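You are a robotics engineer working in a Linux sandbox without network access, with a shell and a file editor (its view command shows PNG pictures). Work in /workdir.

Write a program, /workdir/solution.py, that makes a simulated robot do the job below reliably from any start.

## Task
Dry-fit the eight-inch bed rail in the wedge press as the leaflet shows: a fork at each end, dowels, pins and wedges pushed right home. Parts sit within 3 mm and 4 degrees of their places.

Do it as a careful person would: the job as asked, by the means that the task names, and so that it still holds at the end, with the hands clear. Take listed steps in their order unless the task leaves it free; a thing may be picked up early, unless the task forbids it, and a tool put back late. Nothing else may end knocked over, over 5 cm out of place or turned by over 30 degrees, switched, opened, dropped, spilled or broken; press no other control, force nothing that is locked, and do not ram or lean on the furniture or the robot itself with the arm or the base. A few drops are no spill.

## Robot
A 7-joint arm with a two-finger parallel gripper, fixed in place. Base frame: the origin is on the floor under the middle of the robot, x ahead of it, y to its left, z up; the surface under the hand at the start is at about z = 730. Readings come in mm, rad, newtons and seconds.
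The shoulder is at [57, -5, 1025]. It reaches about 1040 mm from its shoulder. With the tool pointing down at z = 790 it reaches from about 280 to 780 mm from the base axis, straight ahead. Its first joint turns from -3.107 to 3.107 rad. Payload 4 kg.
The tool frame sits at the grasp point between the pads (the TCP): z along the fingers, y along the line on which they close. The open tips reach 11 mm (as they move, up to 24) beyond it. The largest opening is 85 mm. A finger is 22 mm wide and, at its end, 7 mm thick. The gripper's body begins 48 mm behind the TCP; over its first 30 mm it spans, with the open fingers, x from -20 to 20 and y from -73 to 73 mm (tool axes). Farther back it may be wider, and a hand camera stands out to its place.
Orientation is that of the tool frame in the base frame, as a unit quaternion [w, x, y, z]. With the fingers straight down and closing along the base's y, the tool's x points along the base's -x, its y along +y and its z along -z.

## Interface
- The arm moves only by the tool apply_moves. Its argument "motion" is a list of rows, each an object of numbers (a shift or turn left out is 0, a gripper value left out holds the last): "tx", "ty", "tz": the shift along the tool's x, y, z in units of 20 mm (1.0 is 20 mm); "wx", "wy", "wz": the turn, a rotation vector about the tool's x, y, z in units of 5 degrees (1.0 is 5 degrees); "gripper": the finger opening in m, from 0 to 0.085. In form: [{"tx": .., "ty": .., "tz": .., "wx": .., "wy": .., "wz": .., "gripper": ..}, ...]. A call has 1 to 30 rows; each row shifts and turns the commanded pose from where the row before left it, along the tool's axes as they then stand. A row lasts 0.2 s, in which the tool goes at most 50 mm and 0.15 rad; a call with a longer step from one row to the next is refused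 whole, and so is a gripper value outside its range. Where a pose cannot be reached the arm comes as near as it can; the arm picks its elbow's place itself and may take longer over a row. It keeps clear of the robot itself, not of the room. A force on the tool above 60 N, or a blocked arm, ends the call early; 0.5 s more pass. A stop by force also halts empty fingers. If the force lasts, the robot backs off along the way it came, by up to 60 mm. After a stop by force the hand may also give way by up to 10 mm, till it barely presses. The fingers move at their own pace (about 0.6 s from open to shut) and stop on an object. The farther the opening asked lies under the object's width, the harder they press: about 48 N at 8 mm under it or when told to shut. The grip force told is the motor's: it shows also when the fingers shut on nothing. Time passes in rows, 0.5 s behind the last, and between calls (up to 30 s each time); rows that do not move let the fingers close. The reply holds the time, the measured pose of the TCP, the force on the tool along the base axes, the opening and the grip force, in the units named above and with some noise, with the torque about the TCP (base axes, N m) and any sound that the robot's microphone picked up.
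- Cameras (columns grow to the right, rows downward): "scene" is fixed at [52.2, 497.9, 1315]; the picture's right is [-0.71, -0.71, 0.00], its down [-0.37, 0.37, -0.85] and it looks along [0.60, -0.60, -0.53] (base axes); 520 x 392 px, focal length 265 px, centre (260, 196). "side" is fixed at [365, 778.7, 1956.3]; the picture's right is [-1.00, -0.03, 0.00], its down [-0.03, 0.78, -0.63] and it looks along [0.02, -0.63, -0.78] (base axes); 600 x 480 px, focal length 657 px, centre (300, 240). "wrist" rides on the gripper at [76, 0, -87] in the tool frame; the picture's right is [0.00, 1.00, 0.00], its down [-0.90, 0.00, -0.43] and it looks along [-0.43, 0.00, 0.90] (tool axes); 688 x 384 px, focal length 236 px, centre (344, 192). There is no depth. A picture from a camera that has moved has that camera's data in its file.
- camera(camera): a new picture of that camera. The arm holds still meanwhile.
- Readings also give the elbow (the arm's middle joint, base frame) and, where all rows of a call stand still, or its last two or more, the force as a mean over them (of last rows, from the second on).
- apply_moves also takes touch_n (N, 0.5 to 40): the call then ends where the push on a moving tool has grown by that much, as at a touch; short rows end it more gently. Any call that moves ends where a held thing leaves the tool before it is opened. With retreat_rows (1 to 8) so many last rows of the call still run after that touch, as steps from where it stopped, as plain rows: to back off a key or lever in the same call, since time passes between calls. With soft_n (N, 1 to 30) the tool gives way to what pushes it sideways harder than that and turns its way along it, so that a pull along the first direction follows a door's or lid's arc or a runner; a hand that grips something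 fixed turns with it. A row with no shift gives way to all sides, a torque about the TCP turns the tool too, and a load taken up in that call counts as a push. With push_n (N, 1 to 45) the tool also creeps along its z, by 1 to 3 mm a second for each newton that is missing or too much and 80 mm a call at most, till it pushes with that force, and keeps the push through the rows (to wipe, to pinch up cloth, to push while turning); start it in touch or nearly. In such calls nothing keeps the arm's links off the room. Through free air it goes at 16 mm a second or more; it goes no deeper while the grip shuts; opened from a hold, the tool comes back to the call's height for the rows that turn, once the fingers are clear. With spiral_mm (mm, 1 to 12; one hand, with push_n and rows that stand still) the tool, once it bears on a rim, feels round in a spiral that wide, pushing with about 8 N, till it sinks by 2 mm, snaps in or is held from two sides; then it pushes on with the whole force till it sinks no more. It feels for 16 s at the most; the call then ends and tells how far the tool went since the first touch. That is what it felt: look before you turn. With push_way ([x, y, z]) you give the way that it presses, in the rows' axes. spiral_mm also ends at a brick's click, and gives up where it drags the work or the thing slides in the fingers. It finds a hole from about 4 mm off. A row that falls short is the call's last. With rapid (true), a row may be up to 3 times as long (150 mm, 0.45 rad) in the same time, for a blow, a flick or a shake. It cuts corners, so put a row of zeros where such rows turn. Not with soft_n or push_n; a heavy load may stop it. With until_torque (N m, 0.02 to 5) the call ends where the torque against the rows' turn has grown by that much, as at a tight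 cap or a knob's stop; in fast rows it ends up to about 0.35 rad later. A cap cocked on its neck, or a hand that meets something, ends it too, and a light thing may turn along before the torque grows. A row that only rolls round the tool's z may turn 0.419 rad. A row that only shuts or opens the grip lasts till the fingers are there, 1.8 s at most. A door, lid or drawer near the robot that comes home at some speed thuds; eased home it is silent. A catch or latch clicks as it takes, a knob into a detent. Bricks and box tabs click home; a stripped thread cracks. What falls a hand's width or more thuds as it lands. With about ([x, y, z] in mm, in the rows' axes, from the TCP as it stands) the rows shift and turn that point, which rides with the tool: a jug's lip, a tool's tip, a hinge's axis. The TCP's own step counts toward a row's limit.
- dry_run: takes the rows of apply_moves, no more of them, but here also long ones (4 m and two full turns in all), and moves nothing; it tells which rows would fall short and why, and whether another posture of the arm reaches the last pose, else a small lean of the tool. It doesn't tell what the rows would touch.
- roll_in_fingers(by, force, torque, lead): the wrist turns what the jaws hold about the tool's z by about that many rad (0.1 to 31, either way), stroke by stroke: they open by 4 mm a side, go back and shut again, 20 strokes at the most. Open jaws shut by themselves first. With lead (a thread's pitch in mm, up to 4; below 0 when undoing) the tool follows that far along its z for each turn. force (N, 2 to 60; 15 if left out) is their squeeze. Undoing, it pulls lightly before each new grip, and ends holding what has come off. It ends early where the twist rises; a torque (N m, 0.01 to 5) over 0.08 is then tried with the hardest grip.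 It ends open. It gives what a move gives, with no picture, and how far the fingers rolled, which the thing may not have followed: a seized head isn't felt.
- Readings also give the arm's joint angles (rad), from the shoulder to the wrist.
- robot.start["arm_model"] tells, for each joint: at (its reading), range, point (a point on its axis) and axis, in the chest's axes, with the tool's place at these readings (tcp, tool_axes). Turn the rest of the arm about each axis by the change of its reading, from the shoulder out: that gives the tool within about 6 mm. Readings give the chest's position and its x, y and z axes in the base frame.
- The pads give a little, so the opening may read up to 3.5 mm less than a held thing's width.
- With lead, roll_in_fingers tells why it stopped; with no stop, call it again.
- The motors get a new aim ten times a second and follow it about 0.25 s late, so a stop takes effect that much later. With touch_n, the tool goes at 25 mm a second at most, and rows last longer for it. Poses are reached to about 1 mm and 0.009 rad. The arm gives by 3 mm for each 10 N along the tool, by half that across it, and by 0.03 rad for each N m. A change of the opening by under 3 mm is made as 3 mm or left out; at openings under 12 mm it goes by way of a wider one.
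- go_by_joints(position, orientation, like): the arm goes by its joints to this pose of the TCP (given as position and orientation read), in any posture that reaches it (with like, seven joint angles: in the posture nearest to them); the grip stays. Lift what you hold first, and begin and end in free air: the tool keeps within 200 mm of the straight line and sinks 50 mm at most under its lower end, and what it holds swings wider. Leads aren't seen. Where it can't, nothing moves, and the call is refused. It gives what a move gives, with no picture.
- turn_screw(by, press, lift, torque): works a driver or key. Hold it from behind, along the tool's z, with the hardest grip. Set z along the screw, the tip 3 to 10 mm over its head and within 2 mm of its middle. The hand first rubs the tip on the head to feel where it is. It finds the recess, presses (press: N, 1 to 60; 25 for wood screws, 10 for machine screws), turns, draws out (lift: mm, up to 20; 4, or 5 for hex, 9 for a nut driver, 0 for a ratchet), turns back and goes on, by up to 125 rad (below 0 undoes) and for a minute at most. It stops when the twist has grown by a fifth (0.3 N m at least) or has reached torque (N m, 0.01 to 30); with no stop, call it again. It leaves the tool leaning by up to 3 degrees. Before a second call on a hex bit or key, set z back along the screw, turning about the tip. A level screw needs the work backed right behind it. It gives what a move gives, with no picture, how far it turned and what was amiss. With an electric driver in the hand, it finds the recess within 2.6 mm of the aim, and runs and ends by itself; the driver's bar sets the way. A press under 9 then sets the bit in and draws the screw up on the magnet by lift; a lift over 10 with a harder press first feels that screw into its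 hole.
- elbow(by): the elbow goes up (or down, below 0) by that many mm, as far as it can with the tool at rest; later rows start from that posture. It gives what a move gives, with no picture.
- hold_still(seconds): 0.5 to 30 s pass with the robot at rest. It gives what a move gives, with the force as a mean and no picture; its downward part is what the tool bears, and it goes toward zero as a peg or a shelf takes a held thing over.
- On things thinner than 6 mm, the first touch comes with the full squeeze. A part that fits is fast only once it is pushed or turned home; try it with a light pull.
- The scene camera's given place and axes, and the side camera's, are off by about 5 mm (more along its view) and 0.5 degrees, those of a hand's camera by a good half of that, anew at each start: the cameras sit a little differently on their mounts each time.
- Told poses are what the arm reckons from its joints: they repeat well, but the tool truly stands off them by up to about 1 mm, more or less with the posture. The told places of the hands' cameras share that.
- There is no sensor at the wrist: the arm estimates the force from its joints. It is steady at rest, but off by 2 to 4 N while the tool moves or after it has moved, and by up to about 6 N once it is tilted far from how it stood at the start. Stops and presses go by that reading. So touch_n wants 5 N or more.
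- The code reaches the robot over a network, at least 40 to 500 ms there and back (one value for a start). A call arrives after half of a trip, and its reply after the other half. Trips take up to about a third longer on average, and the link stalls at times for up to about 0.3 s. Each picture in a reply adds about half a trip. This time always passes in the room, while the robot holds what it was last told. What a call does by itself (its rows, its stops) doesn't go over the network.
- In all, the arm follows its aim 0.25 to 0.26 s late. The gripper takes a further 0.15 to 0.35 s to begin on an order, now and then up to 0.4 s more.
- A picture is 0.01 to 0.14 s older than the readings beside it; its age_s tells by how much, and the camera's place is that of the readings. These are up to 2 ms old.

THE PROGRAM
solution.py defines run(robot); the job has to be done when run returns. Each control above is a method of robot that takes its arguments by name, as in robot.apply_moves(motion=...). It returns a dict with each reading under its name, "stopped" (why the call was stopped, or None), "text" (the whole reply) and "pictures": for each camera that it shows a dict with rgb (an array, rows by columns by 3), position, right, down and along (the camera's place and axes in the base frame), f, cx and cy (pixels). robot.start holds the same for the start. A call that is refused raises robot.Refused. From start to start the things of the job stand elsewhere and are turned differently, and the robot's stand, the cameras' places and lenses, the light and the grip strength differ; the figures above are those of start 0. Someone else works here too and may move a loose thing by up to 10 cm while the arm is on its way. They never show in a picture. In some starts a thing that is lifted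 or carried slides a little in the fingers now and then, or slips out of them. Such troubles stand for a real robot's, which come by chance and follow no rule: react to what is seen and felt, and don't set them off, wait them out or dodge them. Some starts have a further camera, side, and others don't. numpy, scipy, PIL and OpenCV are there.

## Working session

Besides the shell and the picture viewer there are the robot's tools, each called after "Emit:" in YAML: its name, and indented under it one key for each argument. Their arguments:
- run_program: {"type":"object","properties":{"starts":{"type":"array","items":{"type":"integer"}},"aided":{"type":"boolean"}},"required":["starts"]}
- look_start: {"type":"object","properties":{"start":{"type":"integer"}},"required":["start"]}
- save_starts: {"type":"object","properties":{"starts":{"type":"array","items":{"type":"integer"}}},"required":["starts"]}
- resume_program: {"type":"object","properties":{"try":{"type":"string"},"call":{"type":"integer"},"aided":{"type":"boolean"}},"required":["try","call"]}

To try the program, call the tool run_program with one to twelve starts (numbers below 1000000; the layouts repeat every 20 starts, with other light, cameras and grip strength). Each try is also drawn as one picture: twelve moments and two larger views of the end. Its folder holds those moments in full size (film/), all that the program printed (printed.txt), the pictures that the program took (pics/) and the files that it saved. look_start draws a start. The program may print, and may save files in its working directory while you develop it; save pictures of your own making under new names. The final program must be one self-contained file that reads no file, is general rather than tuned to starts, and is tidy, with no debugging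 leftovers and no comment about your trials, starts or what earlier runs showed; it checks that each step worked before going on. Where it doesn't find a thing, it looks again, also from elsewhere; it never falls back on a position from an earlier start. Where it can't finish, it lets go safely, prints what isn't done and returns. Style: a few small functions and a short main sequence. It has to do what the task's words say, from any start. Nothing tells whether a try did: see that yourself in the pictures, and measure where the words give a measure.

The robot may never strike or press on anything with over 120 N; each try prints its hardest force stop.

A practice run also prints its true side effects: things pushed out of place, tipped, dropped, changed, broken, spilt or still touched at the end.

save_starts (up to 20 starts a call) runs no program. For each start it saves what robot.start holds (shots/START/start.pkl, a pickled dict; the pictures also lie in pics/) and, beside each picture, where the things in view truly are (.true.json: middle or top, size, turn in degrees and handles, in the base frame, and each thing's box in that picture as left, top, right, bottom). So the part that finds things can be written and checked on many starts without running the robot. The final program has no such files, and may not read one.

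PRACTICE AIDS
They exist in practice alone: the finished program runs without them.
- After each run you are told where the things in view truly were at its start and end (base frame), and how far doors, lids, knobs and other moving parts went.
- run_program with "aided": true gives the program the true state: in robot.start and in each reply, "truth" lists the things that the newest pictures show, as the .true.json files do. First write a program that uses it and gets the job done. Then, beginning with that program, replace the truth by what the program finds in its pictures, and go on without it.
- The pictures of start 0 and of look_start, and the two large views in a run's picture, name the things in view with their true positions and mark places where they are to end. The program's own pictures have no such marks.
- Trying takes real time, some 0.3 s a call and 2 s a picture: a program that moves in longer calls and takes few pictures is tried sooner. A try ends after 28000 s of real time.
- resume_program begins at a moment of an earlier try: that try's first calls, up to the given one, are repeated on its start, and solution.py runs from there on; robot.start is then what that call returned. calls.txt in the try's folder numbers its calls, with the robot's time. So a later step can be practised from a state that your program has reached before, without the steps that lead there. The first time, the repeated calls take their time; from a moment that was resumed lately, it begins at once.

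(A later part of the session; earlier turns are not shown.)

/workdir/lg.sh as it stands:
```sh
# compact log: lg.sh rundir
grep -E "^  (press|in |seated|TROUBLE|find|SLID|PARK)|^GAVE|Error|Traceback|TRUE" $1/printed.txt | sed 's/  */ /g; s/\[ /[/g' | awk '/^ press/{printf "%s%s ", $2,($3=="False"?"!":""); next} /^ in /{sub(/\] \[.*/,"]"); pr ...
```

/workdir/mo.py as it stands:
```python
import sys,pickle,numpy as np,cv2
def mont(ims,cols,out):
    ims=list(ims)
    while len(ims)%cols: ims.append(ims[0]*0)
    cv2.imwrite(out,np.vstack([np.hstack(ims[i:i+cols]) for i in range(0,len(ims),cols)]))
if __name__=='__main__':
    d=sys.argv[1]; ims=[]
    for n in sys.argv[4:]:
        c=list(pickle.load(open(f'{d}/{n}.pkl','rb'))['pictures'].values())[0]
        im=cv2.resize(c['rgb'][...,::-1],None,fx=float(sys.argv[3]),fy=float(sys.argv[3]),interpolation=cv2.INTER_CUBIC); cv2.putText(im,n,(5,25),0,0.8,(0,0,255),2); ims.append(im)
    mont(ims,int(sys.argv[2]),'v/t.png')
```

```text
truly, at the start (base frame, mm): wide cherry board middle [545.0, 246.0, 805.0], turned 0.0 degrees; narrow cherry board middle [545.0, 174.0, 773.0], turned 0.0 degrees; shouldered batten middle [381.0, -96.0, 741.0], turned -90.0 degrees; walnut fork middle [448.0, -551.0, 782.0], turned -108.0 degrees; steel pin middle [545.0, -393.0, 755.0], turned -90.0 degrees; red wedge middle [456.0, 62.0, 740.0], turned -101.0 degrees; walnut fork middle [569.0, -538.0, 782.0], turned -118.0 degrees; steel pin middle [545.0, -447.0, 755.0], turned -90.0 degrees; red wedge middle [460.0, -183.0, 740.0], turned -79.0 degrees; fluted dowel middle [398.0, -396.0, 756.0], turned -90.0 degrees; fluted dowel middle [398.0, -440.0, 756.0], turned -90.0 degrees; fluted dowel middle [398.0, -484.0, 756.0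], turned -90.0 degrees; fluted dowel middle [442.0, -396.0, 756.0], turned -90.0 degrees; fluted dowel middle [442.0, -440.0, 756.0], turned -90.0 degrees; fluted dowel middle [442.0, -484.0, 756.0], turned -90.0 degrees
truly, at the end (base frame, mm): wide cherry board middle [567.0, -115.0, 815.0], turned -90.0 degrees; narrow cherry board middle [567.0, -114.0, 916.0], turned -90.0 degrees; shouldered batten middle [567.0, -54.0, 1058.0], turned -88.0 degrees; walnut fork middle [567.0, 12.0, 913.0], turned -90.0 degrees; steel pin middle [545.0, -393.0, 755.0], turned -90.0 degrees; red wedge middle [456.0, 62.0, 740.0], turned -101.0 degrees; walnut fork middle [567.0, -231.0, 913.0], turned -90.0 degrees; steel pin middle [545.0, -447.0, 755.0], turned -90.0 degrees; red wedge middle [460.0, -183.0, 740.0], turned -79.0 degrees; fluted dowel middle [567.0, -235.0, 883.0], turned -42.0 degrees; fluted dowel middle [567.0, -187.0, 881.0], turned -28.0 degrees; fluted dowel middle [567.0, -139.0, 881.0], turned -90.0 degrees; fluted dowel middle [567.0, 5.0, 881.0], turned -45.0 degrees; fluted dowel middle [567.0, -43.0, 881.0], turned -148.0 degrees; fluted dowel middle [567.0, -91.0, 881.0], turned -89.0 degrees
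 [ 15.29  -0.09 -18.56   0.27  -0.3    0.07] [ 15.71   2.78 -17.59]
  press 24.0/29 True [ 15.29  -0.19 -18.56   0.27  -0.3    0.07] [ 19.16   4.56 -21.59]
        miss [ 0.54 -0.27 -0.12  0.21 -0.18 -0.05]
        reg [ 0.42  0.07 -0.22  0.01  0.    0.  ]
   true held 819 batten [-36.41   1.24 -50.29] tilt 12
   TRUE off 819 fork [-0.73 10.83  0.02] -90.0 0 [861.0, 965.0]
   grip 819 batten 0.54 619 [ 0.02 -0.03 -0.02 -0.    0.    0.01] free 0.53 [-7.71 -0.38 -6.05 -0.   -0.06  0.01] 32.0
  mouth [-0.03  1.13 -0.   -0.03 -0.14  0.09]
  in batten (-1.8, 0) [ 0.08 -2.33 24.56 -0.33 -0.38  0.14] [-0.7  0.  -1. ] stopped in row 2: th
  press 24.5/4 True [ 15.55  -0.14 -18.92   0.15  -0.37   0.2 ] [ 3.4  -0.11 -3.04]
  press 24.5/9 True [ 15.55  -0.14 -18.92   0.2   -0.37   0.05] [ 6.46  0.37 -5.69]
  press 24.4/13 True [ 15.48  -0.04 -18.84   0.15  -0.37   0.2 ] [ 9.97 -0.14 -9.16]
  press 24.4/17 True [ 15.49  -0.24 -18.84   0.3   -0.37   0.26] [ 13.5    0.57 -11.3 ]
  press 24.4/23 True [ 15.56  -0.14 -18.78   0.13  -0.3    0.02] [ 15.86  -0.1  -16.36]
  press 24.3/28 True [ 15.51  -0.24 -18.7    0.4   -0.11   0.21] [ 18.76   0.76 -20.43]
        miss [-0.06  0.15 -0.83  0.05  0.16 -0.01]
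  TROUBLE 829 the batten doesn't go in 32.0
GAVE UP 829 the batten is not fitted
....................................................................................................
....................................................................................................
....................................................................................................
....................................................................................................
....................................................................................................
....................................................................................................
....................................................................................................
....................................................................................................
....................................................................................................
....................................................................................................
....................................................................................................
....................................................................................................

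start 109: the program ran to its end; ended at 870 s after 518 calls; force stops 0; side effects: none; picture: runs/026_start109/film.png
truly, at the start (base frame, mm): wide cherry board middle [595.0, -105.0, 805.0], turned -45.0 degrees; narrow cherry board middle [658.0, -99.0, 765.0], turned -46.0 degrees; shouldered batten middle [252.0, -243.0, 741.0], turned -140.0 degrees; walnut fork middle [60.0, -612.0, 782.0], turned -140.0 degrees; steel pin middle [143.0, -557.0, 755.0], turned -135.0 degrees; red wedge middle [339.0, -251.0, 740.0], turned 43.0 degrees; walnut fork middle [7.0, -641.0, 782.0], turned -158.0 degrees; steel pin middle [105.0, -595.0, 755.0], turned -135.0 degrees; red wedge middle [220.0, -378.0, 740.0], turned -140.0 degrees; fluted dowel middle [37.0, -455.0, 756.0], turned -135.0 degrees; fluted dowel middle [6.0, -486.0, 756.0], turned -135.0 degrees; fluted dowel middle [-25.0, -518.0, 756.0], turned -135.0 degrees; fluted dowel middle [68.0, -486.0, 756.0], turned -135.0 degrees; fluted dowel middle [37.0, -518.0, 756.0], turned -135.0 degrees; fluted dowel middle [6.0, -549.0, 756.0], turned -135.0 degrees
truly, at the end (base frame, mm): wide cherry board middle [356.0, -375.0, 815.0], turned -135.0 degrees; narrow cherry board middle [356.0, -375.0, 916.0], turned -135.0 degrees; shouldered batten middle [355.0, -376.0, 976.0], turned -135.0 degrees; walnut fork middle [446.0, -285.0, 913.0], turned 45.0 degrees; steel pin middle [473.0, -250.0, 1003.0], turned -134.0 degrees; red wedge middle [474.0, -258.0, 997.0], turned 45.0 degrees; walnut fork middle [264.0, -468.0, 913.0], turned -135.0 degrees; steel pin middle [228.0, -494.0, 1003.0], turned -135.0 degrees; red wedge middle [237.0, -496.0, 997.0], turned -135.0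 degrees; fluted dowel middle [271.0, -460.0, 881.0], turned 16.0 degrees; fluted dowel middle [305.0, -426.0, 881.0], turned -74.0 degrees; fluted dowel middle [339.0, -392.0, 881.0], turned -135.0 degrees; fluted dowel middle [440.0, -290.0, 881.0], turned -105.0 degrees; fluted dowel middle [407.0, -324.0, 881.0], turned 164.0 degrees; fluted dowel middle [373.0, -358.0, 881.0], turned 135.0 degrees; rail leaflet middle [172.0, -802.0, 863.0], turned -135.0 degrees
0.21  0.52 -0.   -0.   -0.01] 32.0
        miss [ 0.99 -0.16  0.23  0.06 -0.14 -0.28]
        reg [ 0.22 -0.01  0.03 -0.    0.   -0.  ]
   true held 503 wedge [ 1.12  0.01 -0.31] tilt 0
   grip 503 wedge 0.7 351 [-0.02  0.04  0.02  0.    0.01  0.01] free 0.73 [-0.73 -0.01  1.06  0.    1.01  0.01] 32.0
  mouth [-0.76 -0.14 -0.33 -0.05 -0.01  0.24]
  in wedge (0, 0) [-18.2   -0.72   0.62  -0.11   0.    -0.25] [-1.1 -2.8 -2.2] None
        miss [ 1.19 -0.53  0.45  0.11  0.01  0.18]
  poke 14.19016981691355 [-180.     -0.     -0.02]
  ELBOW 508 51.197820974958894 [-1.086, 0.62, 0.49, 1.037, -0.283, 1.546, -0.857]
   -> 22.625690915608295 [-1.203, 0.6, 0.244, 1.031, -0.143, 1.525, -0.948]
        miss [-0.64  0.42  0.45 -0.16  0.08  0.26]
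  press 4.2/1 True [ 4.23 -0.09  0.64  0.19 -0.17 -0.24] [1.48 1.91 0.5 ]
  press 0.8/0 True [ 0.84  0.47 -0.86 -0.09  0.21 -0.24] [0.42 0.28 0.5 ]
  press 0.5/4 True [ 0.48  0.26  0.24  0.25 -0.02  0.48] [3.96 0.57 0.6 ]
  press 0.3/8 True [ 0.27  0.19  0.14 -0.2   0.17  0.37] [ 8.34 -1.27  1.4 ]
        miss [-0.46 -0.22  0.16  0.08 -0.22 -0.13]
        miss [-0.33 -0.31 -0.2   0.16 -0.1  -0.09]
        reg [ 0.11  0.06 -0.    0.   -0.    0.  ]
  seated 518 wedge 1.0 5 [-1.09  0.   -0.04  0.    0.02 -0.  ]
== 15 call 518 t=869.4 cpu=87
....................................................................................................
....................................................................................................
....................................................................................................
....................................................................................................
....................................................................................................
....................................................................................................
....................................................................................................
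....................................................................................................
....................................................................................................
....................................................................................................
....................................................................................................
....................................................................................................

start 111: the program ran to its end; ended at 840 s after 511 calls; force stops 0; side effects: none; picture: runs/026_start111/film.png
truly, at the start (base frame, mm): wide cherry board middle [445.0, 346.0, 805.0], turned 0.0 degrees; narrow cherry board middle [624.0, 44.0, 765.0], turned 83.0 degrees; shouldered batten middle [276.0, 28.0, 741.0], turned -89.0 degrees; walnut fork middle [366.0, -439.0, 782.0], turned -84.0 degrees; steel pin middle [445.0, -294.0, 755.0], turned -90.0 degrees; red wedge middle [348.0, 143.0, 740.0], turned 117.0 degrees; walnut fork middle [431.0, -414.0, 782.0], turned -94.0 degrees; steel pin middle [445.0, -347.0, 755.0], turned -90.0 degrees; red wedge middle [358.0, -168.0, 740.0], turned -114.0 degrees; fluted dowel middle [298.0, -296.0, 756.0], turned -90.0 degrees; fluted dowel middle [298.0, -340.0, 756.0], turned -90.0 degrees; fluted dowel middle [298.0, -384.0, 756.0], turned -90.0 degrees; fluted dowel middle [342.0, -296.0, 756.0], turned -90.0 degrees; fluted dowel middle [342.0, -340.0, 756.0], turned -90.0 degrees; fluted dowel middle [342.0, -384.0, 756.0], turned -90.0 degrees
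truly, at the end (base frame, mm): wide cherry board middle [467.0, -15.0, 815.0], turned -90.0 degrees; narrow cherry board middle [467.0, -15.0, 916.0], turned -90.0 degrees; shouldered batten middle [467.0, -14.0, 976.0], turned 90.0 degrees; walnut fork middle [467.0, -145.0, 913.0], turned -90.0 degrees; steel pin middle [460.0, 157.0, 1003.0], turned -90.0 degrees; red wedge middle [467.0, -183.0, 997.0], turned -90.0 degrees; walnut fork middle [467.0, 114.0, 913.0], turned 90.0 degrees; steel pin middle [460.0, -188.0, 1003.0], turned -90.0 degrees; red wedge middle [467.0, 153.0, 997.0], turned 90.0 degrees; fluted dowel middle [467.0, -135.0, 881.0], turned 61.0 degrees; fluted dowel middle [467.0, -87.0, 881.0], turned -31.0 degrees; fluted dowel middle [467.0, -39.0, 881.0], turned -90.0 degrees; fluted dowel middle [467.0, 105.0, 881.0], turned -58.0 degrees; fluted dowel middle [467.0, 57.0, 881.0], turned -150.0 degrees; fluted dowel middle [467.0, 9.0, 881.0], turned -120.0 degrees; rail leaflet middle [643.0, -421.0, 863.0], turned -89.0 degrees
01 -0.99] tilt 0
   grip 494 wedge 0.72 377 [-0.02  0.05  0.   -0.    0.   -0.01] free 0.73 [ 0.01  0.06 -0.1  -0.    0.24 -0.  ] 32.0
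        miss [-0.78  0.08 -0.29 -0.21  0.06 -0.02]
        reg [0.44 0.32 0.15 0.01 0.   0.  ]
   true held 496 wedge [ 0.14 -1.31 -0.14] tilt 0
   grip 496 wedge 0.74 376 [-0.   -0.01  0.02  0.    0.01 -0.  ] free 0.75 [ 0.01 -0.   -0.06  0.    0.15  0.  ] 32.0
  mouth [0.38 0.6  0.58 0.08 0.06 0.03]
  in wedge (0, 0) [-17.65   0.26   1.34   0.1    0.12   0.02] [ 1.3 -0.3 -2.9] None
        miss [ 0.43  0.39 -0.78 -0.11  0.12 -0.01]
  poke 14.113578694212132 [180.    -0.07   0.05]
        miss [-0.39  0.02  0.66 -0.17 -0.02 -0.01]
  press 4.5/-0 True [ 4.45  0.22 -0.1   0.41 -0.24 -0.02] [-0.3 -0.8  0.6]
  press 1.3/-1 True [ 1.35 -0.88  0.7  -0.16  0.   -0.02] [-1.4  0.   0.5]
  press -0.0/-0 True [-0.05  0.52 -0.5   0.01  0.16 -0.02] [-0.1 -0.1  0.5]
  press -0.2/5 True [-0.25  0.62 -0.5   0.01  0.49  0.14] [ 4.5  0.8 -0.1]
  press -0.1/9 True [-0.15  0.52 -0.5   0.01  0.16  0.14] [ 9.1  0.7 -0.8]
        miss [ 0.74  0.16 -0.22  0.   -0.01 -0.09]
        miss [ 0.39  0.4  -0.14  0.16 -0.01  0.02]
        reg [0.33 0.23 0.06 0.01 0.   0.  ]
  seated 511 wedge 1.0 5 [-0.94 -0.   -0.04 -0.    0.02  0.  ]
== 15 call 511 t=839.4 cpu=89
....................................................................................................
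....................................................................................................
....................................................................................................
....................................................................................................
....................................................................................................
....................................................................................................
....................................................................................................
....................................................................................................
....................................................................................................
....................................................................................................
....................................................................................................
....................................................................................................

start 112: the program ran to its end; ended at 832 s after 472 calls; force stops 0; side effects: none; picture: runs/026_start112/film.png
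truly, at the start (base frame, mm): wide cherry board middle [701.0, -70.0, 805.0], turned -45.0 degrees; narrow cherry board middle [587.0, -400.0, 765.0], turned -127.0 degrees; shouldered batten middle [331.0, -194.0, 741.0], turned -135.0 degrees; walnut fork middle [138.0, -610.0, 782.0], turned -142.0 degrees; steel pin middle [249.0, -522.0, 755.0], turned -135.0 degrees; red wedge middle [418.0, -246.0, 740.0], turned 54.0 degrees; walnut fork middle [189.0, -656.0, 782.0], turned -133.0 degrees; steel pin middle [211.0, -560.0, 755.0], turned -135.0 degrees; red wedge middle [316.0, -333.0, 740.0], turned 24.0 degrees; fluted dowel middle [143.0, -420.0, 756.0], turned -135.0 degrees; fluted dowel middle [112.0, -451.0, 756.0], turned -135.0 degrees; fluted dowel middle [81.0, -482.0, 756.0], turned -135.0 degrees; fluted dowel middle [174.0, -451.0, 756.0], turned -135.0 degrees; fluted dowel middle [143.0, -482.0, 756.0], turned -135.0 degrees; fluted dowel middle [112.0, -513.0, 756.0], turned -135.0 degrees
truly, at the end (base frame, mm): wide cherry board middle [460.0, -341.0, 815.0], turned 45.0 degrees; narrow cherry board middle [461.0, -341.0, 916.0], turned -135.0 degrees; shouldered batten middle [462.0, -341.0, 976.0], turned -135.0 degrees; walnut fork middle [552.0, -251.0, 913.0], turned 45.0 degrees; steel pin middle [579.0, -214.0, 1003.0], turned -135.0 degrees; red wedge middle [580.0, -222.0, 997.0], turned 45.0 degrees; walnut fork middle [370.0, -433.0, 913.0], turned -135.0 degrees; steel pin middle [335.0, -458.0, 1003.0], turned 45.0 degrees; red wedge middle [343.0, -460.0, 997.0], turned -135.0 degrees; fluted dowel middle [376.0, -426.0, 881.0], turned 15.0 degrees; fluted dowel middle [410.0, -392.0, 881.0], turned -75.0 degrees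; fluted dowel middle [477.0, -324.0, 881.0], turned -45.0 degrees; fluted dowel middle [545.0, -257.0, 881.0], turned -104.0 degrees; fluted dowel middle [511.0, -290.0, 881.0], turned 164.0 degrees; fluted dowel middle [443.0, -358.0, 881.0], turned -45.0 degrees; rail leaflet middle [279.0, -766.0, 863.0], turned -135.0 degrees
grip 455 wedge 0.73 368 [ 0.04  0.25  0.03 -0.   -0.   -0.05] free 0.74 [-0.29  0.28  0.49 -0.   -0.71 -0.04] 32.0
        miss [-0.55 -0.54  0.21 -0.19  0.03 -0.03]
        reg [ 0.    0.23 -0.05  0.   -0.    0.  ]
   true held 457 wedge [ 0.85 -0.04 -1.35] tilt 2
   grip 457 wedge 0.71 371 [ 0.01  0.02  0.01 -0.   -0.   -0.02] free 0.74 [-0.39  0.02  0.55 -0.   -0.94 -0.02] 32.0
  mouth [ 0.37 -0.14 -0.5   0.08  0.07 -0.01]
  in wedge (0, 0) [-17.41  -0.18   0.42   0.11  -0.2    0.02] [ 3.7 -1.5 -1.6] None
        miss [ 0.01 -0.14  0.59 -0.09 -0.19 -0.01]
  poke 14.323433708254882 [-180.     -0.02   -0.04]
        miss [0.3  0.02 0.35 0.02 0.01 0.13]
  press 3.8/0 True [ 3.79  0.14 -0.29  0.11  0.04  0.11] [ 0.21 -0.35  0.7 ]
  press 0.5/0 True [ 0.53 -0.14  0.01  0.11  0.04  0.11] [0.42 0.   1.6 ]
  press -0.0/3 True [-0.03  0.85  0.01  0.07  0.15  0.26] [ 3.25 -0.85  1.7 ]
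  press -0.0/6 True [-0.03  0.85 -0.19 -0.51  0.03  0.01] [6.08 0.   1.3 ]
  press -0.1/9 True [-0.1   0.92 -0.19  0.02  0.25  0.01] [9.33 0.01 1.3 ]
        miss [-0.54 -0.19  0.15  0.04 -0.35  0.03]
        miss [ 0.92 -0.05 -0.6   0.09 -0.08  0.02]
        reg [ 0.04  0.41 -0.    0.   -0.    0.01]
  seated 472 wedge 0.43 11 [-0.67  0.   -0.03  0.    0.02 -0.  ]
== 15 call 472 t=831.7 cpu=85
....................................................................................................
....................................................................................................
....................................................................................................
....................................................................................................
....................................................................................................
....................................................................................................
....................................................................................................
....................................................................................................
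....................................................................................................
....................................................................................................
....................................................................................................
....................................................................................................

start 115: the program ran to its end; ended at 1037 s after 531 calls; force stops 0; side effects: none; picture: runs/026_start115/film.png
truly, at the start (base frame, mm): wide cherry board middle [395.0, 296.0, 805.0], turned 0.0 degrees; narrow cherry board middle [395.0, 224.0, 773.0], turned 0.0 degrees; shouldered batten middle [229.0, -52.0, 741.0], turned -87.0 degrees; walnut fork middle [381.0, -471.0, 782.0], turned -129.0 degrees; steel pin middle [395.0, -343.0, 755.0], turned -90.0 degrees; red wedge middle [317.0, -19.0, 740.0], turned -55.0 degrees; walnut fork middle [451.0, -497.0, 782.0], turned -101.0 degrees; steel pin middle [395.0, -397.0, 755.0], turned -90.0 degrees; red wedge middle [313.0, -209.0, 740.0], turned 100.0 degrees; fluted dowel middle [248.0, -346.0, 756.0], turned -90.0 degrees; fluted dowel middle [248.0, -390.0, 756.0], turned -90.0 degrees; fluted dowel middle [248.0, -434.0, 756.0], turned -90.0 degrees; fluted dowel middle [292.0, -346.0, 756.0], turned -90.0 degrees; fluted dowel middle [292.0, -390.0, 756.0], turned -90.0 degrees; fluted dowel middle [292.0, -434.0, 756.0], turned -90.0 degrees
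truly, at the end (base frame, mm): wide cherry board middle [417.0, -66.0, 815.0], turned -90.0 degrees; narrow cherry board middle [417.0, -66.0, 916.0], turned -90.0 degrees; shouldered batten middle [418.0, -66.0, 976.0], turned -90.0 degrees; walnut fork middle [417.0, 65.0, 913.0], turned 90.0 degrees; steel pin middle [411.0, 108.0, 1003.0], turned -90.0 degrees; red wedge middle [418.0, -233.0, 997.0], turned -90.0 degrees; walnut fork middle [417.0, -194.0, 913.0], turned -90.0 degrees; steel pin middle [411.0, -238.0, 1003.0], turned 90.0 degrees; red wedge middle [418.0, 103.0, 997.0], turned 90.0 degrees; fluted dowel middle [417.0, -186.0, 881.0], turned 62.0 degrees; fluted dowel middle [417.0, 54.0, 881.0], turned -60.0 degrees; fluted dowel middle [417.0, 6.0, 881.0], turned -151.0 degrees; fluted dowel middle [417.0, -42.0, 881.0], turned -89.0 degrees; rail leaflet middle [595.0, -528.0, 863.0], turned -90.0 degrees
.87 -0.09  1.45 -0.   -0.29  0.03] 31.9
        miss [-1.27  0.2  -0.44 -0.08 -0.2  -0.02]
        reg [ 0.17 -0.1   0.06 -0.    0.   -0.  ]
   true held 516 wedge [ 0.28  0.04 -0.5 ] tilt 2
   grip 516 wedge 0.72 368 [ 0.01 -0.    0.04 -0.   -0.    0.01] free 0.68 [-1.04  0.04  1.54 -0.   -0.28  0.03] 31.9
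  mouth [ 1.02 -0.87  0.33 -0.23 -0.41 -0.02]
  in wedge (0, 0) [-18.67  -0.27   0.79  -0.08  -0.06   0.09] [-2.6 -1.2 -2.1] None
        miss [ 0.9   0.28  0.37  0.12 -0.08 -0.08]
  poke 14.163472230285308 [-180.      0.01   -0.07]
  ELBOW 521 55.75908043941483 [-0.951, 0.34, -0.51, 1.499, 0.3, 1.288, -1.176]
   -> 55.75908043941483 [-0.951, 0.34, -0.51, 1.499, 0.3, 1.288, -1.176]
        miss [ 0.77  0.41  0.18 -0.23 -0.09 -0.03]
  press 4.7/-0 True [ 4.68  0.51  0.2   0.24  0.08 -0.02] [-0.3 -0.5 -0. ]
  press 1.4/1 True [ 1.37 -1.49 -0.   -0.08 -0.24 -0.02] [ 0.5 -0.3  0.9]
  press 0.6/3 True [ 0.58  1.11 -0.1   0.4   0.24  0.14] [ 3.4 -1.6  0.4]
  press 0.5/9 True [ 0.48  1.01 -0.3  -0.32  0.49  0.14] [ 9.4 -1.  -0.1]
        miss [ 0.1  -0.39 -0.49 -0.01  0.02 -0.02]
        miss [-0.14  0.34 -0.92 -0.01  0.18 -0.01]
        reg [ 0.21 -0.13  0.04  0.   -0.   -0.  ]
  seated 531 wedge 1.0 7 [-1.04  0.   -0.02  0.    0.01 -0.  ]
== 15 call 531 t=1036.1 cpu=91
....................................................................................................
....................................................................................................
....................................................................................................
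....................................................................................................
....................................................................................................
....................................................................................................
....................................................................................................
....................................................................................................
....................................................................................................
....................................................................................................
....................................................................................................
....................................................................................................

start 117: the program ran to its end; ended at 917 s after 507 calls; force stops 1, the hardest at 60 N; side effects: none; picture: runs/026_start117/film.png
truly, at the start (base frame, mm): wide cherry board middle [595.0, -247.0, 805.0], turned -45.0 degrees; narrow cherry board middle [544.0, -298.0, 773.0], turned -45.0 degrees; shouldered batten middle [242.0, -391.0, 741.0], turned -131.0 degrees; walnut fork middle [-8.0, -782.0, 782.0], turned -126.0 degrees; steel pin middle [143.0, -699.0, 755.0], turned -135.0 degrees; red wedge middle [372.0, -366.0, 740.0], turned 46.0 degrees; walnut fork middle [97.0, -808.0, 782.0], turned -125.0 degrees; steel pin middle [105.0, -736.0, 755.0], turned -135.0 degrees; red wedge middle [236.0, -494.0, 740.0], turned -138.0 degrees; fluted dowel middle [37.0, -597.0, 756.0], turned -135.0 degrees; fluted dowel middle [6.0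, -628.0, 756.0], turned -135.0 degrees; fluted dowel middle [-25.0, -659.0, 756.0], turned -135.0 degrees; fluted dowel middle [68.0, -628.0, 756.0], turned -135.0 degrees; fluted dowel middle [37.0, -659.0, 756.0], turned -135.0 degrees; fluted dowel middle [6.0, -690.0, 756.0], turned -135.0 degrees
truly, at the end (base frame, mm): wide cherry board middle [355.0, -518.0, 815.0], turned -135.0 degrees; narrow cherry board middle [355.0, -518.0, 916.0], turned -135.0 degrees; shouldered batten middle [355.0, -518.0, 976.0], turned -135.0 degrees; walnut fork middle [446.0, -427.0, 913.0], turned 45.0 degrees; steel pin middle [472.0, -391.0, 1003.0], turned -135.0 degrees; red wedge middle [237.0, -637.0, 997.0], turned -135.0 degrees; walnut fork middle [267.0, -605.0, 913.0], turned -135.0 degrees; steel pin middle [228.0, -635.0, 1003.0], turned -135.0 degrees; red wedge middle [474.0, -398.0, 997.0], turned 45.0 degrees; fluted dowel middle [270.0, -603.0, 881.0], turned 16.0 degrees; fluted dowel middle [304.0, -569.0, 881.0], turned -76.0 degrees; fluted dowel middle [338.0, -535.0, 881.0], turned -135.0 degrees; fluted dowel middle [439.0, -433.0, 881.0], turned -104.0 degrees; fluted dowel middle [406.0, -467.0, 881.0], turned 166.0 degrees; fluted dowel middle [372.0, -501.0, 881.0], turned -136.0 degrees; rail leaflet middle [173.0, -943.0, 863.0], turned -135.0 degrees
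.    0.  ]
   true held 492 wedge [ 0.87 -0.91 -2.36] tilt 2
   TRUE off 492 fork [3.25 2.76 0.01] -135.0 0 [861.0, 965.0]
   grip 492 wedge 0.59 383 [ 0.07  0.11  0.05  0.    0.   -0.  ] free 0.68 [ 1.36  0.38 -1.77 -0.   -0.27  0.  ] 31.9
  mouth [ 0.49 -0.8   0.6  -0.07  0.36 -0.1 ]
  in wedge (0, 0) [-18.05  -0.36  -0.2    0.04   0.15  -0.17] [-1.2 -1.9 -3.9] None
        miss [-0.04  0.41  0.4   0.31 -0.34 -0.14]
  poke 29.118816796962466 [180.    15.     0.02]
  ELBOW 497 69.95846266612175 [-1.007, 0.93, 0.88, 0.574, -0.44, 1.6, -0.869]
   -> 38.03671195632707 [-1.087, 0.883, 0.52, 0.578, -0.141, 1.559, -0.969]
        miss [ 0.9  -0.09 -0.09  0.14 -0.02  0.02]
  press 3.5/1 True [ 3.25 -0.23  1.31 -0.28  0.18 -0.2 ] [0.57 0.14 0.05]
  press 0.6/2 True [ 0.9  -0.08 -0.87  0.2   0.02  0.42] [ 1.57 -0.14  1.25]
  press 0.3/6 True [ 0.38  0.98 -0.29 -0.2  -0.05 -0.14] [ 6.02 -1.77 -0.35]
  press 0.2/9 True [ 0.25  1.12 -0.33  0.12  0.24  0.37] [ 9.24 -0.58  1.03]
        miss [-0.36 -0.23 -0.32  0.14 -0.27 -0.09]
        miss [-0.08 -0.88 -0.55 -0.05  0.14  0.03]
        reg [-0.01  0.22 -0.02 -0.   -0.    0.  ]
   TRUE off 507 fork [3.25 2.76 0.01] -135.0 0 [861.0, 965.0]
  seated 507 wedge 0.0 0 [-0.15 -0.    0.   -0.    0.    0.  ]
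== 15 call 507 t=916.7 cpu=82
....................................................................................................
....................................................................................................
....................................................................................................
....................................................................................................
....................................................................................................
....................................................................................................
....................................................................................................
....................................................................................................
....................................................................................................
....................................................................................................
....................................................................................................
....................................................................................................

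start 118: the program ran to its end; ended at 881 s after 488 calls; force stops 0; side effects: none; picture: runs/026_start118/film.png
truly, at the start (base frame, mm): wide cherry board middle [495.0, 296.0, 805.0], turned 0.0 degrees; narrow cherry board middle [604.0, 88.0, 765.0], turned -72.0 degrees; shouldered batten middle [355.0, -47.0, 741.0], turned -91.0 degrees; walnut fork middle [400.0, -501.0, 782.0], turned -77.0 degrees; steel pin middle [495.0, -343.0, 755.0], turned -90.0 degrees; red wedge middle [416.0, 52.0, 740.0], turned 97.0 degrees; walnut fork middle [470.0, -485.0, 782.0], turned -86.0 degrees; steel pin middle [495.0, -397.0, 755.0], turned -90.0 degrees; red wedge middle [410.0, -161.0, 740.0], turned -84.0 degrees; fluted dowel middle [348.0, -346.0, 756.0], turned -90.0 degrees; fluted dowel middle [348.0, -390.0, 756.0], turned -90.0 degrees; fluted dowel middle [348.0, -434.0, 756.0], turned -90.0 degrees; fluted dowel middle [392.0, -346.0, 756.0], turned -90.0 degrees; fluted dowel middle [392.0, -390.0, 756.0], turned -90.0 degrees; fluted dowel middle [392.0, -434.0, 756.0], turned -90.0 degrees
truly, at the end (base frame, mm): wide cherry board middle [517.0, -65.0, 815.0], turned -90.0 degrees; narrow cherry board middle [517.0, -64.0, 916.0], turned -90.0 degrees; shouldered batten middle [518.0, -66.0, 976.0], turned -90.0 degrees; walnut fork middle [517.0, -193.0, 913.0], turned -90.0 degrees; steel pin middle [510.0, -238.0, 1003.0], turned -90.0 degrees; red wedge middle [517.0, -233.0, 997.0], turned -90.0 degrees; walnut fork middle [517.0, 64.0, 913.0], turned 90.0 degrees; steel pin middle [510.0, 108.0, 1003.0], turned -90.0 degrees; red wedge middle [517.0, 103.0, 997.0], turned 90.0 degrees; fluted dowel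 middle [517.0, -185.0, 881.0], turned 60.0 degrees; fluted dowel middle [517.0, -137.0, 881.0], turned -31.0 degrees; fluted dowel middle [517.0, -89.0, 881.0], turned -89.0 degrees; fluted dowel middle [517.0, 55.0, 881.0], turned -59.0 degrees; fluted dowel middle [517.0, 7.0, 881.0], turned -151.0 degrees; fluted dowel middle [517.0, -41.0, 881.0], turned -90.0 degrees; rail leaflet middle [689.0, -495.0, 863.0], turned -90.0 degrees
0.06  0.  ]
        reg [-0.16 -0.27 -0.01 -0.01 -0.   -0.  ]
   true held 472 wedge [ 0.86 -0.32 -0.17] tilt 0
   grip 472 wedge 0.69 309 [-0.05  0.06 -0.   -0.    0.    0.  ] free 0.7 [-0.46  0.08  0.55  0.    0.03  0.  ] 32.0
  mouth [ 0.09 -0.42  1.22  0.1  -0.07  0.06]
  in wedge (0, 0) [-18.03  -0.16   1.8   -0.21   0.2    0.  ] [ 0.   0.5 -0.9] None
        miss [-0.05 -0.56 -0.5   0.18  0.2  -0.07]
  poke 14.202874099951037 [-180.      0.02   -0.05]
  ELBOW 477 53.75722405253869 [-0.534, 0.81, 0.574, 0.757, -0.632, 1.922, -0.7]
   -> 34.739631868956685 [-0.593, 0.794, 0.396, 0.75, -0.518, 1.89, -0.754]
        miss [ 1.   -0.17 -0.44  0.26  0.1   0.14]
  press 4.2/-0 True [ 4.23 -0.37  0.05 -0.25 -0.24  0.06] [-0.   0.3  0. ]
  press 0.8/-1 True [ 0.83  0.62  0.35  0.16 -0.    0.06] [-0.7  0.8 -0.3]
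  press 0.7/3 True [0.73 0.52 0.25 0.24 0.24 0.22] [ 2.9  1.3 -0.3]
  press 0.5/8 True [ 0.53  0.42  0.05 -0.25  0.57 -0.02] [ 7.6   0.01 -0.1 ]
  press 0.6/12 True [ 0.63  0.52  0.15 -0.17  0.32  0.38] [12.2   1.11 -1.2 ]
        miss [-0.05  0.15  0.32 -0.02 -0.34 -0.1 ]
        miss [ 0.01 -0.31  0.01 -0.01 -0.06 -0.07]
        reg [-0.03  0.05  0.01  0.   -0.    0.  ]
  seated 488 wedge 0.54 9 [-0.83 -0.   -0.01 -0.    0.01  0.  ]
== 15 call 488 t=880.6 cpu=86
....................................................................................................
....................................................................................................
....................................................................................................
....................................................................................................
....................................................................................................
....................................................................................................
....................................................................................................
....................................................................................................
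....................................................................................................
....................................................................................................
....................................................................................................
....................................................................................................
```

```bash
cd /workdir; for r in runs/026_*; do echo "## $r"; grep -E -B1 "^  SLID" $r/printed.txt | grep grip | sed 's/  */ /g; s/\[ /[/g' | awk '{printf "   SLID %s %s %s->", $2,$3,($4=="board"?$5:$4); i=index($0,"free"); print substr($0,i)}' | cut -c1-110 | head -14;  grep -E "^  (TROUBLE|find|PARK|TEXT)|^GAVE|Error|Traceback" $r/printed.txt | sed 's/  */ /g; s/\[ /[/g' | cut -c1-150 | head -8; done
```

```text
## runs/026_start100
   SLID 35 wide 0.47->free 0.94 [-0.35 -0.38 3.07 -0. -0.1 -0.05] 19.6
   SLID 38 wide 0.51->free 0.89 [0.01 0.05 2.82 0. -0.01 0. ] 19.6
   SLID 61 dowel 0.47->free 0.59 [-0.32 -0.62 0.41 0. 0.37 -0. ] 9.2
   SLID 130 dowel 0.4->free 0.55 [-0.02 -0.64 1.1 0. 5.62 -0. ] 9.2
   SLID 318 fork 0.61->free 0.75 [-0.84 -0.5 1.3 0. 0.53 -0.01] 46.0
   SLID 361 batten 0.69->free 0.93 [0.27 -0.24 1.68 0. 0.04 0.05] 31.9
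   SLID 363 batten 0.46->free 0.92 [1.8 -0.05 2.42 -0. 0.21 -0.06] 31.9
   SLID 375 batten 0.21->free 0.92 [0.06 -0.01 0.51 -0.01 -11.3 -0.1 ] 31.9
   SLID 487 wedge 0.57->free 0.76 [-1.6 -0.39 1.38 0. 0.23 0.02] 31.9
 TEXT 204 joints allow a turn about the tool's z of: [2.618, -5.76] | heard: snap | stops so far: 1, the hardest at 60 N | stopped in row 1: the force
## runs/026_start101
   SLID 36 wide 0.42->free 0.92 [-1.38 0.14 3.52 -0. -0.05 -0.01] 19.6
   SLID 298 narrow 0.44->free 0.9 [-0.89 0.18 3.48 0. 0.38 -0.19] 19.6
   SLID 348 fork 0.37->free 0.6 [-1.36 0.15 1.58 -0. 0.29 -0. ] 46.0
   SLID 449 wedge 0.3->free 0.69 [-2.4 0.53 0.78 0. 1.07 -0.02] 32.0
   SLID 480 wedge 0.09->free 0.27 [-0.86 0.08 -3.87 0. -12.95 0.01] 25.6
   SLID 508 wedge 0.42->free 0.75 [-1.97 -0.02 0.23 -0. 0.38 -0.01] 32.0
 TEXT 199 joints allow a turn about the tool's z of: [2.443, -5.934] | heard: snap | stops so far: 1, the hardest at 60 N | stopped in row 1: the forc
 PARK wedge [-18.85 110. ]
 find wedge 1.03 [-18.28 114.69 -0.59 -0. 0. 14.04]
## runs/026_start102
   SLID 48 wide 0.23->free 0.89 [-0.89 -0.1 -0.01 -0. 5.76 -0.08] 19.6
   SLID 52 wide 0.17->free 0.88 [-1.33 0.11 -0.04 -0. 6.48 0.02] 19.6
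   SLID 382 pin 0.4->free 0.65 [-0.43 0.71 0.74 0. 2.07 0.12] 21.6
   SLID 480 wedge 0.53->free 0.72 [-0.54 0.49 1. -0. -3.62 -0.03] 32.0
   SLID 483 wedge 0.44->free 0.71 [-1.42 0.21 0.54 -0. 3.54 0. ] 32.0
 TEXT 171 joints allow a turn about the tool's z of: [5.411, -2.094] | heard: snap | stops so far: 1, the hardest at 60 N | stopped in row 1: the forc
## runs/026_start103
   SLID 319 fork 0.5->free 0.67 [-0.84 0.45 1.52 -0. 0.36 0. ] 46.0
   SLID 342 fork 0.35->free 0.55 [-1.1 0.41 1.95 -0. 0.16 -0. ] 46.0
   SLID 476 wedge 0.66->free 0.8 [-0.72 0.46 1.06 -0. 1.37 0.04] 25.6
 TEXT 122 joints allow a turn about the tool's z of: [2.094, -5.411] | heard: snap | stops so far: 1, the hardest at 60 N | stopped in row 1: the forc
 TEXT 204 joints allow a turn about the tool's z of: [2.269, -5.411] | heard: snap | stops so far: 2, the hardest at 60 N | stopped in row 1: the forc
 PARK wedge [-200. 171.15]
 find wedge 0.96 [-200.33 171.6 0.01 0. -0. 90.1 ]
## runs/026_start105
   SLID 37 wide 0.45->free 0.91 [-0.04 0.03 3.41 0. -0.12 0.01] 19.6
   SLID 335 fork 0.52->free 0.64 [-0.82 0.08 1.03 0. 0.52 -0.01] 46.0
   SLID 358 batten 0.57->free 0.91 [-0.2 -0.11 4.32 0. -0.05 0.02] 32.0
   SLID 436 wedge 0.57->free 0.7 [-1.36 0. 0.69 -0. -0. -0.01] 32.0
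   SLID 467 wedge 0.55->free 0.74 [-0.89 0.6 0.92 0. -0.08 -0.03] 32.0
 TEXT 61 joints allow a turn about the tool's z of: [4.363, -2.793] | heard: thud | stopped in row 26: the held thing left the tool; the commanded pos
 TROUBLE 61 the arm was stopped on its way: stopped in row 26: the held thing left the tool; the commanded pose is now the measured one 0.0
 find dowel 0.35 [-366.88 113.46 3.96 -0. 0. 119.78]
GAVE UP 69 the dowel is not found
 TEXT 233 joints allow a turn about the tool's z of: [5.585, -2.443] | heard: snap | stops so far: 1, the hardest at 60 N | stopped in row 1: the forc
## runs/026_start108
   SLID 59 dowel 0.45->free 0.64 [-0.85 0.13 1.17 0. 1.4 -0. ] 9.7
   SLID 62 dowel 0.57->free 0.69 [-1.84 -0.09 2.03 0. 2.85 -0.01] 9.7
   SLID 64 dowel 0.5->free 0.64 [-0.48 0.02 0.67 0. -0.96 -0. ] 9.7
   SLID 115 dowel 0.51->free 0.74 [-0.65 0.16 0.96 0. 1.4 -0. ] 9.7
   SLID 118 dowel 0.39->free 0.6 [-1.37 -0.1 1.6 0. 2.07 -0. ] 9.7
   SLID 131 dowel 0.46->free 0.68 [-0.99 -0.05 0.33 0. -1.88 -0. ] 9.7
   SLID 143 dowel 0.33->free 0.57 [-1.39 -0.02 0.26 0. -1.39 -0. ] 9.2
   SLID 154 dowel 0.39->free 0.58 [-0.96 -0.1 0.64 0. -7.46 -0. ] 9.2
   SLID 191 dowel 0.37->free 0.49 [0.38 -0.94 0.76 0. 4.41 -0. ] 9.7
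   SLID 277 dowel 0.41->free 0.62 [-0.99 0.16 1.3 0. 1.06 -0. ] 9.7
   SLID 309 dowel 0.41->free 0.57 [-0.5 0.04 0.63 -0. 0.65 -0. ] 9.7
   SLID 312 dowel 0.44->free 0.6 [-0.24 0.05 1.06 0. 4.25 -0. ] 9.7
   SLID 314 dowel 0.48->free 0.64 [-0.36 0.02 -0.03 0. -1.59 -0. ] 9.7
   SLID 374 fork 0.57->free 0.69 [-0.93 -0.04 1.52 -0. 0.32 -0. ] 46.0
 TEXT 92 joints allow a turn about the tool's z of: [5.76, -1.745] | stops so far: 1 | stopped in row 1: the arm was blocked; the commanded pose is no
 TEXT 336 joints allow a turn about the tool's z of: [2.443, -5.236] | heard: snap | stops so far: 2, the hardest at 60 N | stopped in row 1: the forc
 TROUBLE lost 413 batten
 find batten 0.65 [-42.59 185.97 -0.32 -0. -0. -0.06]
 TROUBLE 514 the batten doesn't go in 32.0
 TROUBLE 595 the batten doesn't go in 32.0
 TROUBLE 675 the batten doesn't go in 32.0
 TROUBLE 749 the batten doesn't go in 32.0
## runs/026_start109
   SLID 293 narrow 0.79->free 0.94 [-0. -0.09 2.27 -0. 0.29 0.03] 19.6
   SLID 339 fork 0.59->free 0.71 [-1.13 0.06 1.04 -0. 0.39 0. ] 46.0
   SLID 436 wedge 0.47->free 0.67 [-2.32 -0.11 4.58 0. -1.26 -0.01] 32.0
   SLID 468 wedge 0.66->free 0.78 [-0.3 0.39 1.32 -0. -1.29 -0.01] 25.6
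   SLID 497 wedge 0.59->free 0.77 [-0.1 0.24 -0.29 0. 0.27 -0.02] 32.0
 PARK wedge [-58.85 150. ]
 find wedge 0.98 [-57.21 148.66 -0.48 -0. 0. 0.36]
## runs/026_start111
   SLID 324 fork 0.37->free 0.55 [-1.5 -0.18 2.34 0. 0.31 -0. ] 46.1
   SLID 349 fork 0.43->free 0.64 [-1.42 0.16 2.72 -0. 0.45 -0. ] 46.1
   SLID 387 batten 0.06->free 0.8 [2.49 0.07 -3.76 -0. 11.76 0.05] 32.0
   SLID 463 wedge 0.5->free 0.7 [-0.69 -0.34 0.59 0. 0.12 -0. ] 32.0
   SLID 491 wedge 0.65->free 0.81 [-0.65 0.33 0.41 -0. 0.06 0. ] 32.0
## runs/026_start112
   SLID 324 fork 0.51->free 0.66 [-1.01 0.01 1.67 -0. 0.6 0.01] 46.1
   SLID 451 wedge 0.55->free 0.76 [-0.32 -0.7 -0.28 0. 2.04 0.02] 32.0
## runs/026_start115
   SLID 182 dowel 0.5->free 0.63 [-0.79 0.62 0.97 -0. 1.41 0. ] 9.6
   SLID 349 fork 0.46->free 0.68 [-1.05 0.67 1.37 -0. 0.43 -0.01] 45.9
   SLID 453 wedge 0.56->free 0.78 [-0.26 0.51 1.34 -0. 2.05 0.04] 31.9
   SLID 512 wedge 0.51->free 0.73 [-0.56 0.78 -0.53 -0. 1.76 -0.01] 31.9
 PARK wedge [-94.96 164.96]
 find wedge 0.83 [-97.47 162.28 0.03 0. -0. 117.05]
## runs/026_start117
   SLID 424 wedge 0.61->free 0.75 [-1.2 0.43 1.95 -0. -0.27 -0.03] 31.9
   SLID 490 wedge 0.46->free 0.61 [-0.88 0.16 0.54 -0. 1.95 -0.02] 31.9
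 TEXT 195 joints allow a turn about the tool's z of: [2.094, -4.887] | heard: snap | stops so far: 1, the hardest at 60 N | stopped in row 1: the forc
 PARK wedge [141.15 150. ]
 find wedge 0.82 [142.36 145.88 -0.56 0. 0. 18.5 ]
## runs/026_start118
   SLID 379 pin 0.5->free 0.68 [0.45 0.51 -0.99 -0. 1.55 0.09] 21.4
   SLID 438 wedge 0.54->free 0.67 [1.26 -0.02 -1.42 -0. -1.89 0.01] 32.0
```

```bash
cd /workdir; r=runs/026_start108; grep -E "found|^sharp" $r/printed.txt; awk '/^== 10/{f=1} f' $r/printed.txt | grep -v -E "miss|reg " | head -40 | cut -c1-200; sh lg.sh $r 400 | head -12
```

```text
  found dowel block 0.86 [-325.16  146.93    0.03   -0.      0.     -0.12]
  found pin cradle 0.81 [-304.88   17.24    0.33   -0.     -0.     -0.16]
  found wide board 0.8 [360.99  21.83   8.17  -0.     0.    89.98]
  found narrow board 0.84 [289.02  21.73   7.43  -0.     0.    89.93]
  found batten 0.18 [258.66 223.55  -0.95   0.    -0.     3.11]
  found fork 0.79 [-435.31  119.47   -0.01    0.      0.    -18.59]
  found fork 0.76 [-423.02   -1.81   -0.08    0.      0.    152.58]
  found wedge 0.86 [156.83 114.46  -0.48  -0.     0.   169.26]
  found wedge 0.85 [ -88.33  103.48   -0.23   -0.     -0.   -168.76]
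  found pin 0.58 [-278.95   46.74   24.15   -0.      0.     89.17]
  found pin 0.64 [-331.89   46.95   25.07   -0.      0.     88.92]
sharp 0.8564169148616527
== 10 call 409 t=616.5 cpu=71
  hold batten 5.2 [93.24  0.01 -0.03] 46
   TRUE off 413 batten [  37.55 -240.38    1.05] -90.0 0 [730.0, 752.0]
   TRUE off 413 fork [-0.73 -2.17  4.02] -89.0 1 [865.0, 969.0]
   TRUE off 413 dowel [-0.85 -1.09  5.78] -42.0 1 [865.0, 909.0]
   sees 413 batten 0.22 634 [ 2.27 -0.65 -0.    0.   -0.    0.6 ]
  TROUBLE lost 413 batten
   TRUE lost {'name': 'shouldered batten', 'centre': [381.0, -96.0, 741.0], 'size': [436.0, 32.0, 22.0], 'yaw': -90.0, 'tilt': 0, 'foot_top_z': [730.0, 752.0]}
   TRUE off 417 fork [-0.73 -2.17  4.02] -89.0 1 [865.0, 969.0]
   TRUE off 417 dowel [-0.85 -1.09  5.78] -42.0 1 [865.0, 909.0]
   TRUE lost {'name': 'shouldered batten', 'centre': [381.0, -96.0, 741.0], 'size': [436.0, 32.0, 22.0], 'yaw': -90.0, 'tilt': 0, 'foot_top_z': [730.0, 752.0]}
   TRUE off 419 fork [-0.73 -2.17  4.02] -89.0 1 [865.0, 969.0]
   TRUE off 419 dowel [-0.85 -1.09  5.78] -42.0 1 [865.0, 909.0]
   TRUE lost {'name': 'shouldered batten', 'centre': [381.0, -96.0, 741.0], 'size': [436.0, 32.0, 22.0], 'yaw': -90.0, 'tilt': 0, 'foot_top_z': [730.0, 752.0]}
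   TRUE off 421 fork [-0.73 -2.17  4.02] -89.0 1 [865.0, 969.0]
   TRUE off 421 dowel [-0.85 -1.09  5.78] -42.0 1 [865.0, 909.0]
  find batten 0.65 [-42.59 185.97  -0.32  -0.    -0.    -0.06]
  hold batten 3.3 [-89.93  -0.01   0.03] 46
   TRUE off 424 batten [-0.67 60.8   0.44] -90.0 0 [730.0, 752.0]
   TRUE off 424 fork [-0.73 -2.17  4.02] -89.0 1 [865.0, 969.0]
   TRUE off 424 dowel [-0.85 -1.09  5.78] -42.0 1 [865.0, 909.0]
   sees 424 batten 0.82 620 [-9.31  0.35  0.02 -0.   -0.    0.07]
   TRUE off 426 batten [-0.33 70.11  0.42] -90.0 0 [730.0, 752.0]
   TRUE off 426 fork [-0.73 -2.17  4.02] -89.0 1 [865.0, 969.0]
   TRUE off 426 dowel [-0.85 -1.09  5.78] -42.0 1 [865.0, 909.0]
   sees 426 batten 0.98 663 [ 0.   -0.09 -0.09  0.   -0.   -0.03]
  shut 32.0 39.8 [ 0.2 -0.2 -1.3]
   TRUE off 429 batten [ 0.57 70.11  0.51] -90.0 0 [730.0, 752.0]
   TRUE off 429 fork [-0.73 -2.17  4.02] -89.0 1 [865.0, 969.0]
   TRUE off 429 dowel [-0.85 -1.09  5.78] -42.0 1 [865.0, 909.0]
   true held 432 batten [-70.62   1.07  -0.72] tilt 0
   TRUE off 432 fork [-0.73 -2.17  4.02] -89.0 1 [865.0, 969.0]
   TRUE off 432 dowel [-0.85 -1.09  5.78] -42.0 1 [865.0, 909.0]
   grip 432 batten 0.77 677 [-0.   -0.    0.29 -0.   -0.01 -0.08] free 0.81 [-0.29  1.46 -6.2   0.    0.3  -0.04] 32.0
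   true held 434 batten [-70.12   0.47  -0.5 ] tilt 0
   TRUE off 434 fork [-0.73 -2.17  4.02] -89.0 1 [865.0, 969.0]
   TRUE off 434 dowel [-0.85 -1.09  5.78] -42.0 1 [865.0, 909.0]
   grip 434 batten 0.76 676 [-0.    0.05  0.21 -0.   -0.01 -0.03] free 0.78 [ 0.    0.03  0.62  0.    0.07 -0.03] 32.0
   true held 436 batten [-69.43   0.04  -1.13] tilt 0
   TRUE off 436 fork [-0.73 -2.17  4.02] -89.0 1 [865.0, 969.0]
 TRUE off 27 batten [37.55 -240.38 1.05] -90.0 0 [730.0, 752.0]
 in wide board (0, 0) [0.15 -0.41 0.3 0.12 -0.07 0.03]  seated 48 wide board 0.98 883 [0.19 -0.16 0.32 0.03 -0.06 0.02]
 SLID
 SLID
 SLID
 in dowel (0, 0) [-1.9 -0.07 12.47 0.22 0.23 0.07] 6.4/3 6.4/6 6.4/10 6.4/13 5.9/19 5.4/23 3.7/26 13.6/5 13.6/8 13.5/10 13.2/13 13.1/16 13.2/20 12.8/23 12.9/28 12.7/31 12.9/37 12.8/40 12.3/42 12.8/-5! 10.3/1 7.3/1 3.9/2 1.9/-1 -1.4/0 -4.7/-1  TRUE off 103 dowel [4.15 -17.09 -3.22] -29.0 6 [855.0, 901.0]
 seated 103 dowel 0.18 63 [-0.48 0.7 0.02 -0. -0.01 -0. ]
 TRUE off 107 dowel [4.15 -9.09 1.78] -32.0 14 [860.0, 906.0]
 TRUE off 109 dowel [-0.85 -2.09 6.78] -42.0 0 [866.0, 910.0]
 SLID
 SLID
 in dowel (0, 0) [1.2 -0.43 13.61 -0.39 -0.22 0.19] 7.6/2 7.6/7 6.3/11 6.1/15 5.7/21 5.3/26  SLID
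```

```bash
cd /workdir; python sh.py 026_start108 1.5 2 0,0,688,384 411 413 8 12
```

```text
Traceback (most recent call last):
  File "/workdir/sh.py", line 18, in <module>
    im=draw(*get(sys.argv[1],n.rstrip('r')),float(sys.argv[2]),eval(sys.argv[4]),n[-1]!='r'); cv2.putText(im,n,(5,25),0,0.8,(0,0,255),2); ims.append(im)
             ~~~^^^^^^^^^^^^^^^^^^^^^^^^^^^
  File "/workdir/sh.py", line 8, in get
    p,tool,d=pickle.load(open(glob.glob(f'/workdir/runs/{run}/look_{int(n):04d}.pkl')[0],'rb')); c=Cell(Tap(R)); restore(c,d); return c,View(p,tool,c.arm.opening),p
                              ~~~~~~~~~~~~~~~~~~~~~~~~~~~~~~~~~~~~~~~~~~~~~~~~~~~~~~~^^^
IndexError: list index out of range
```

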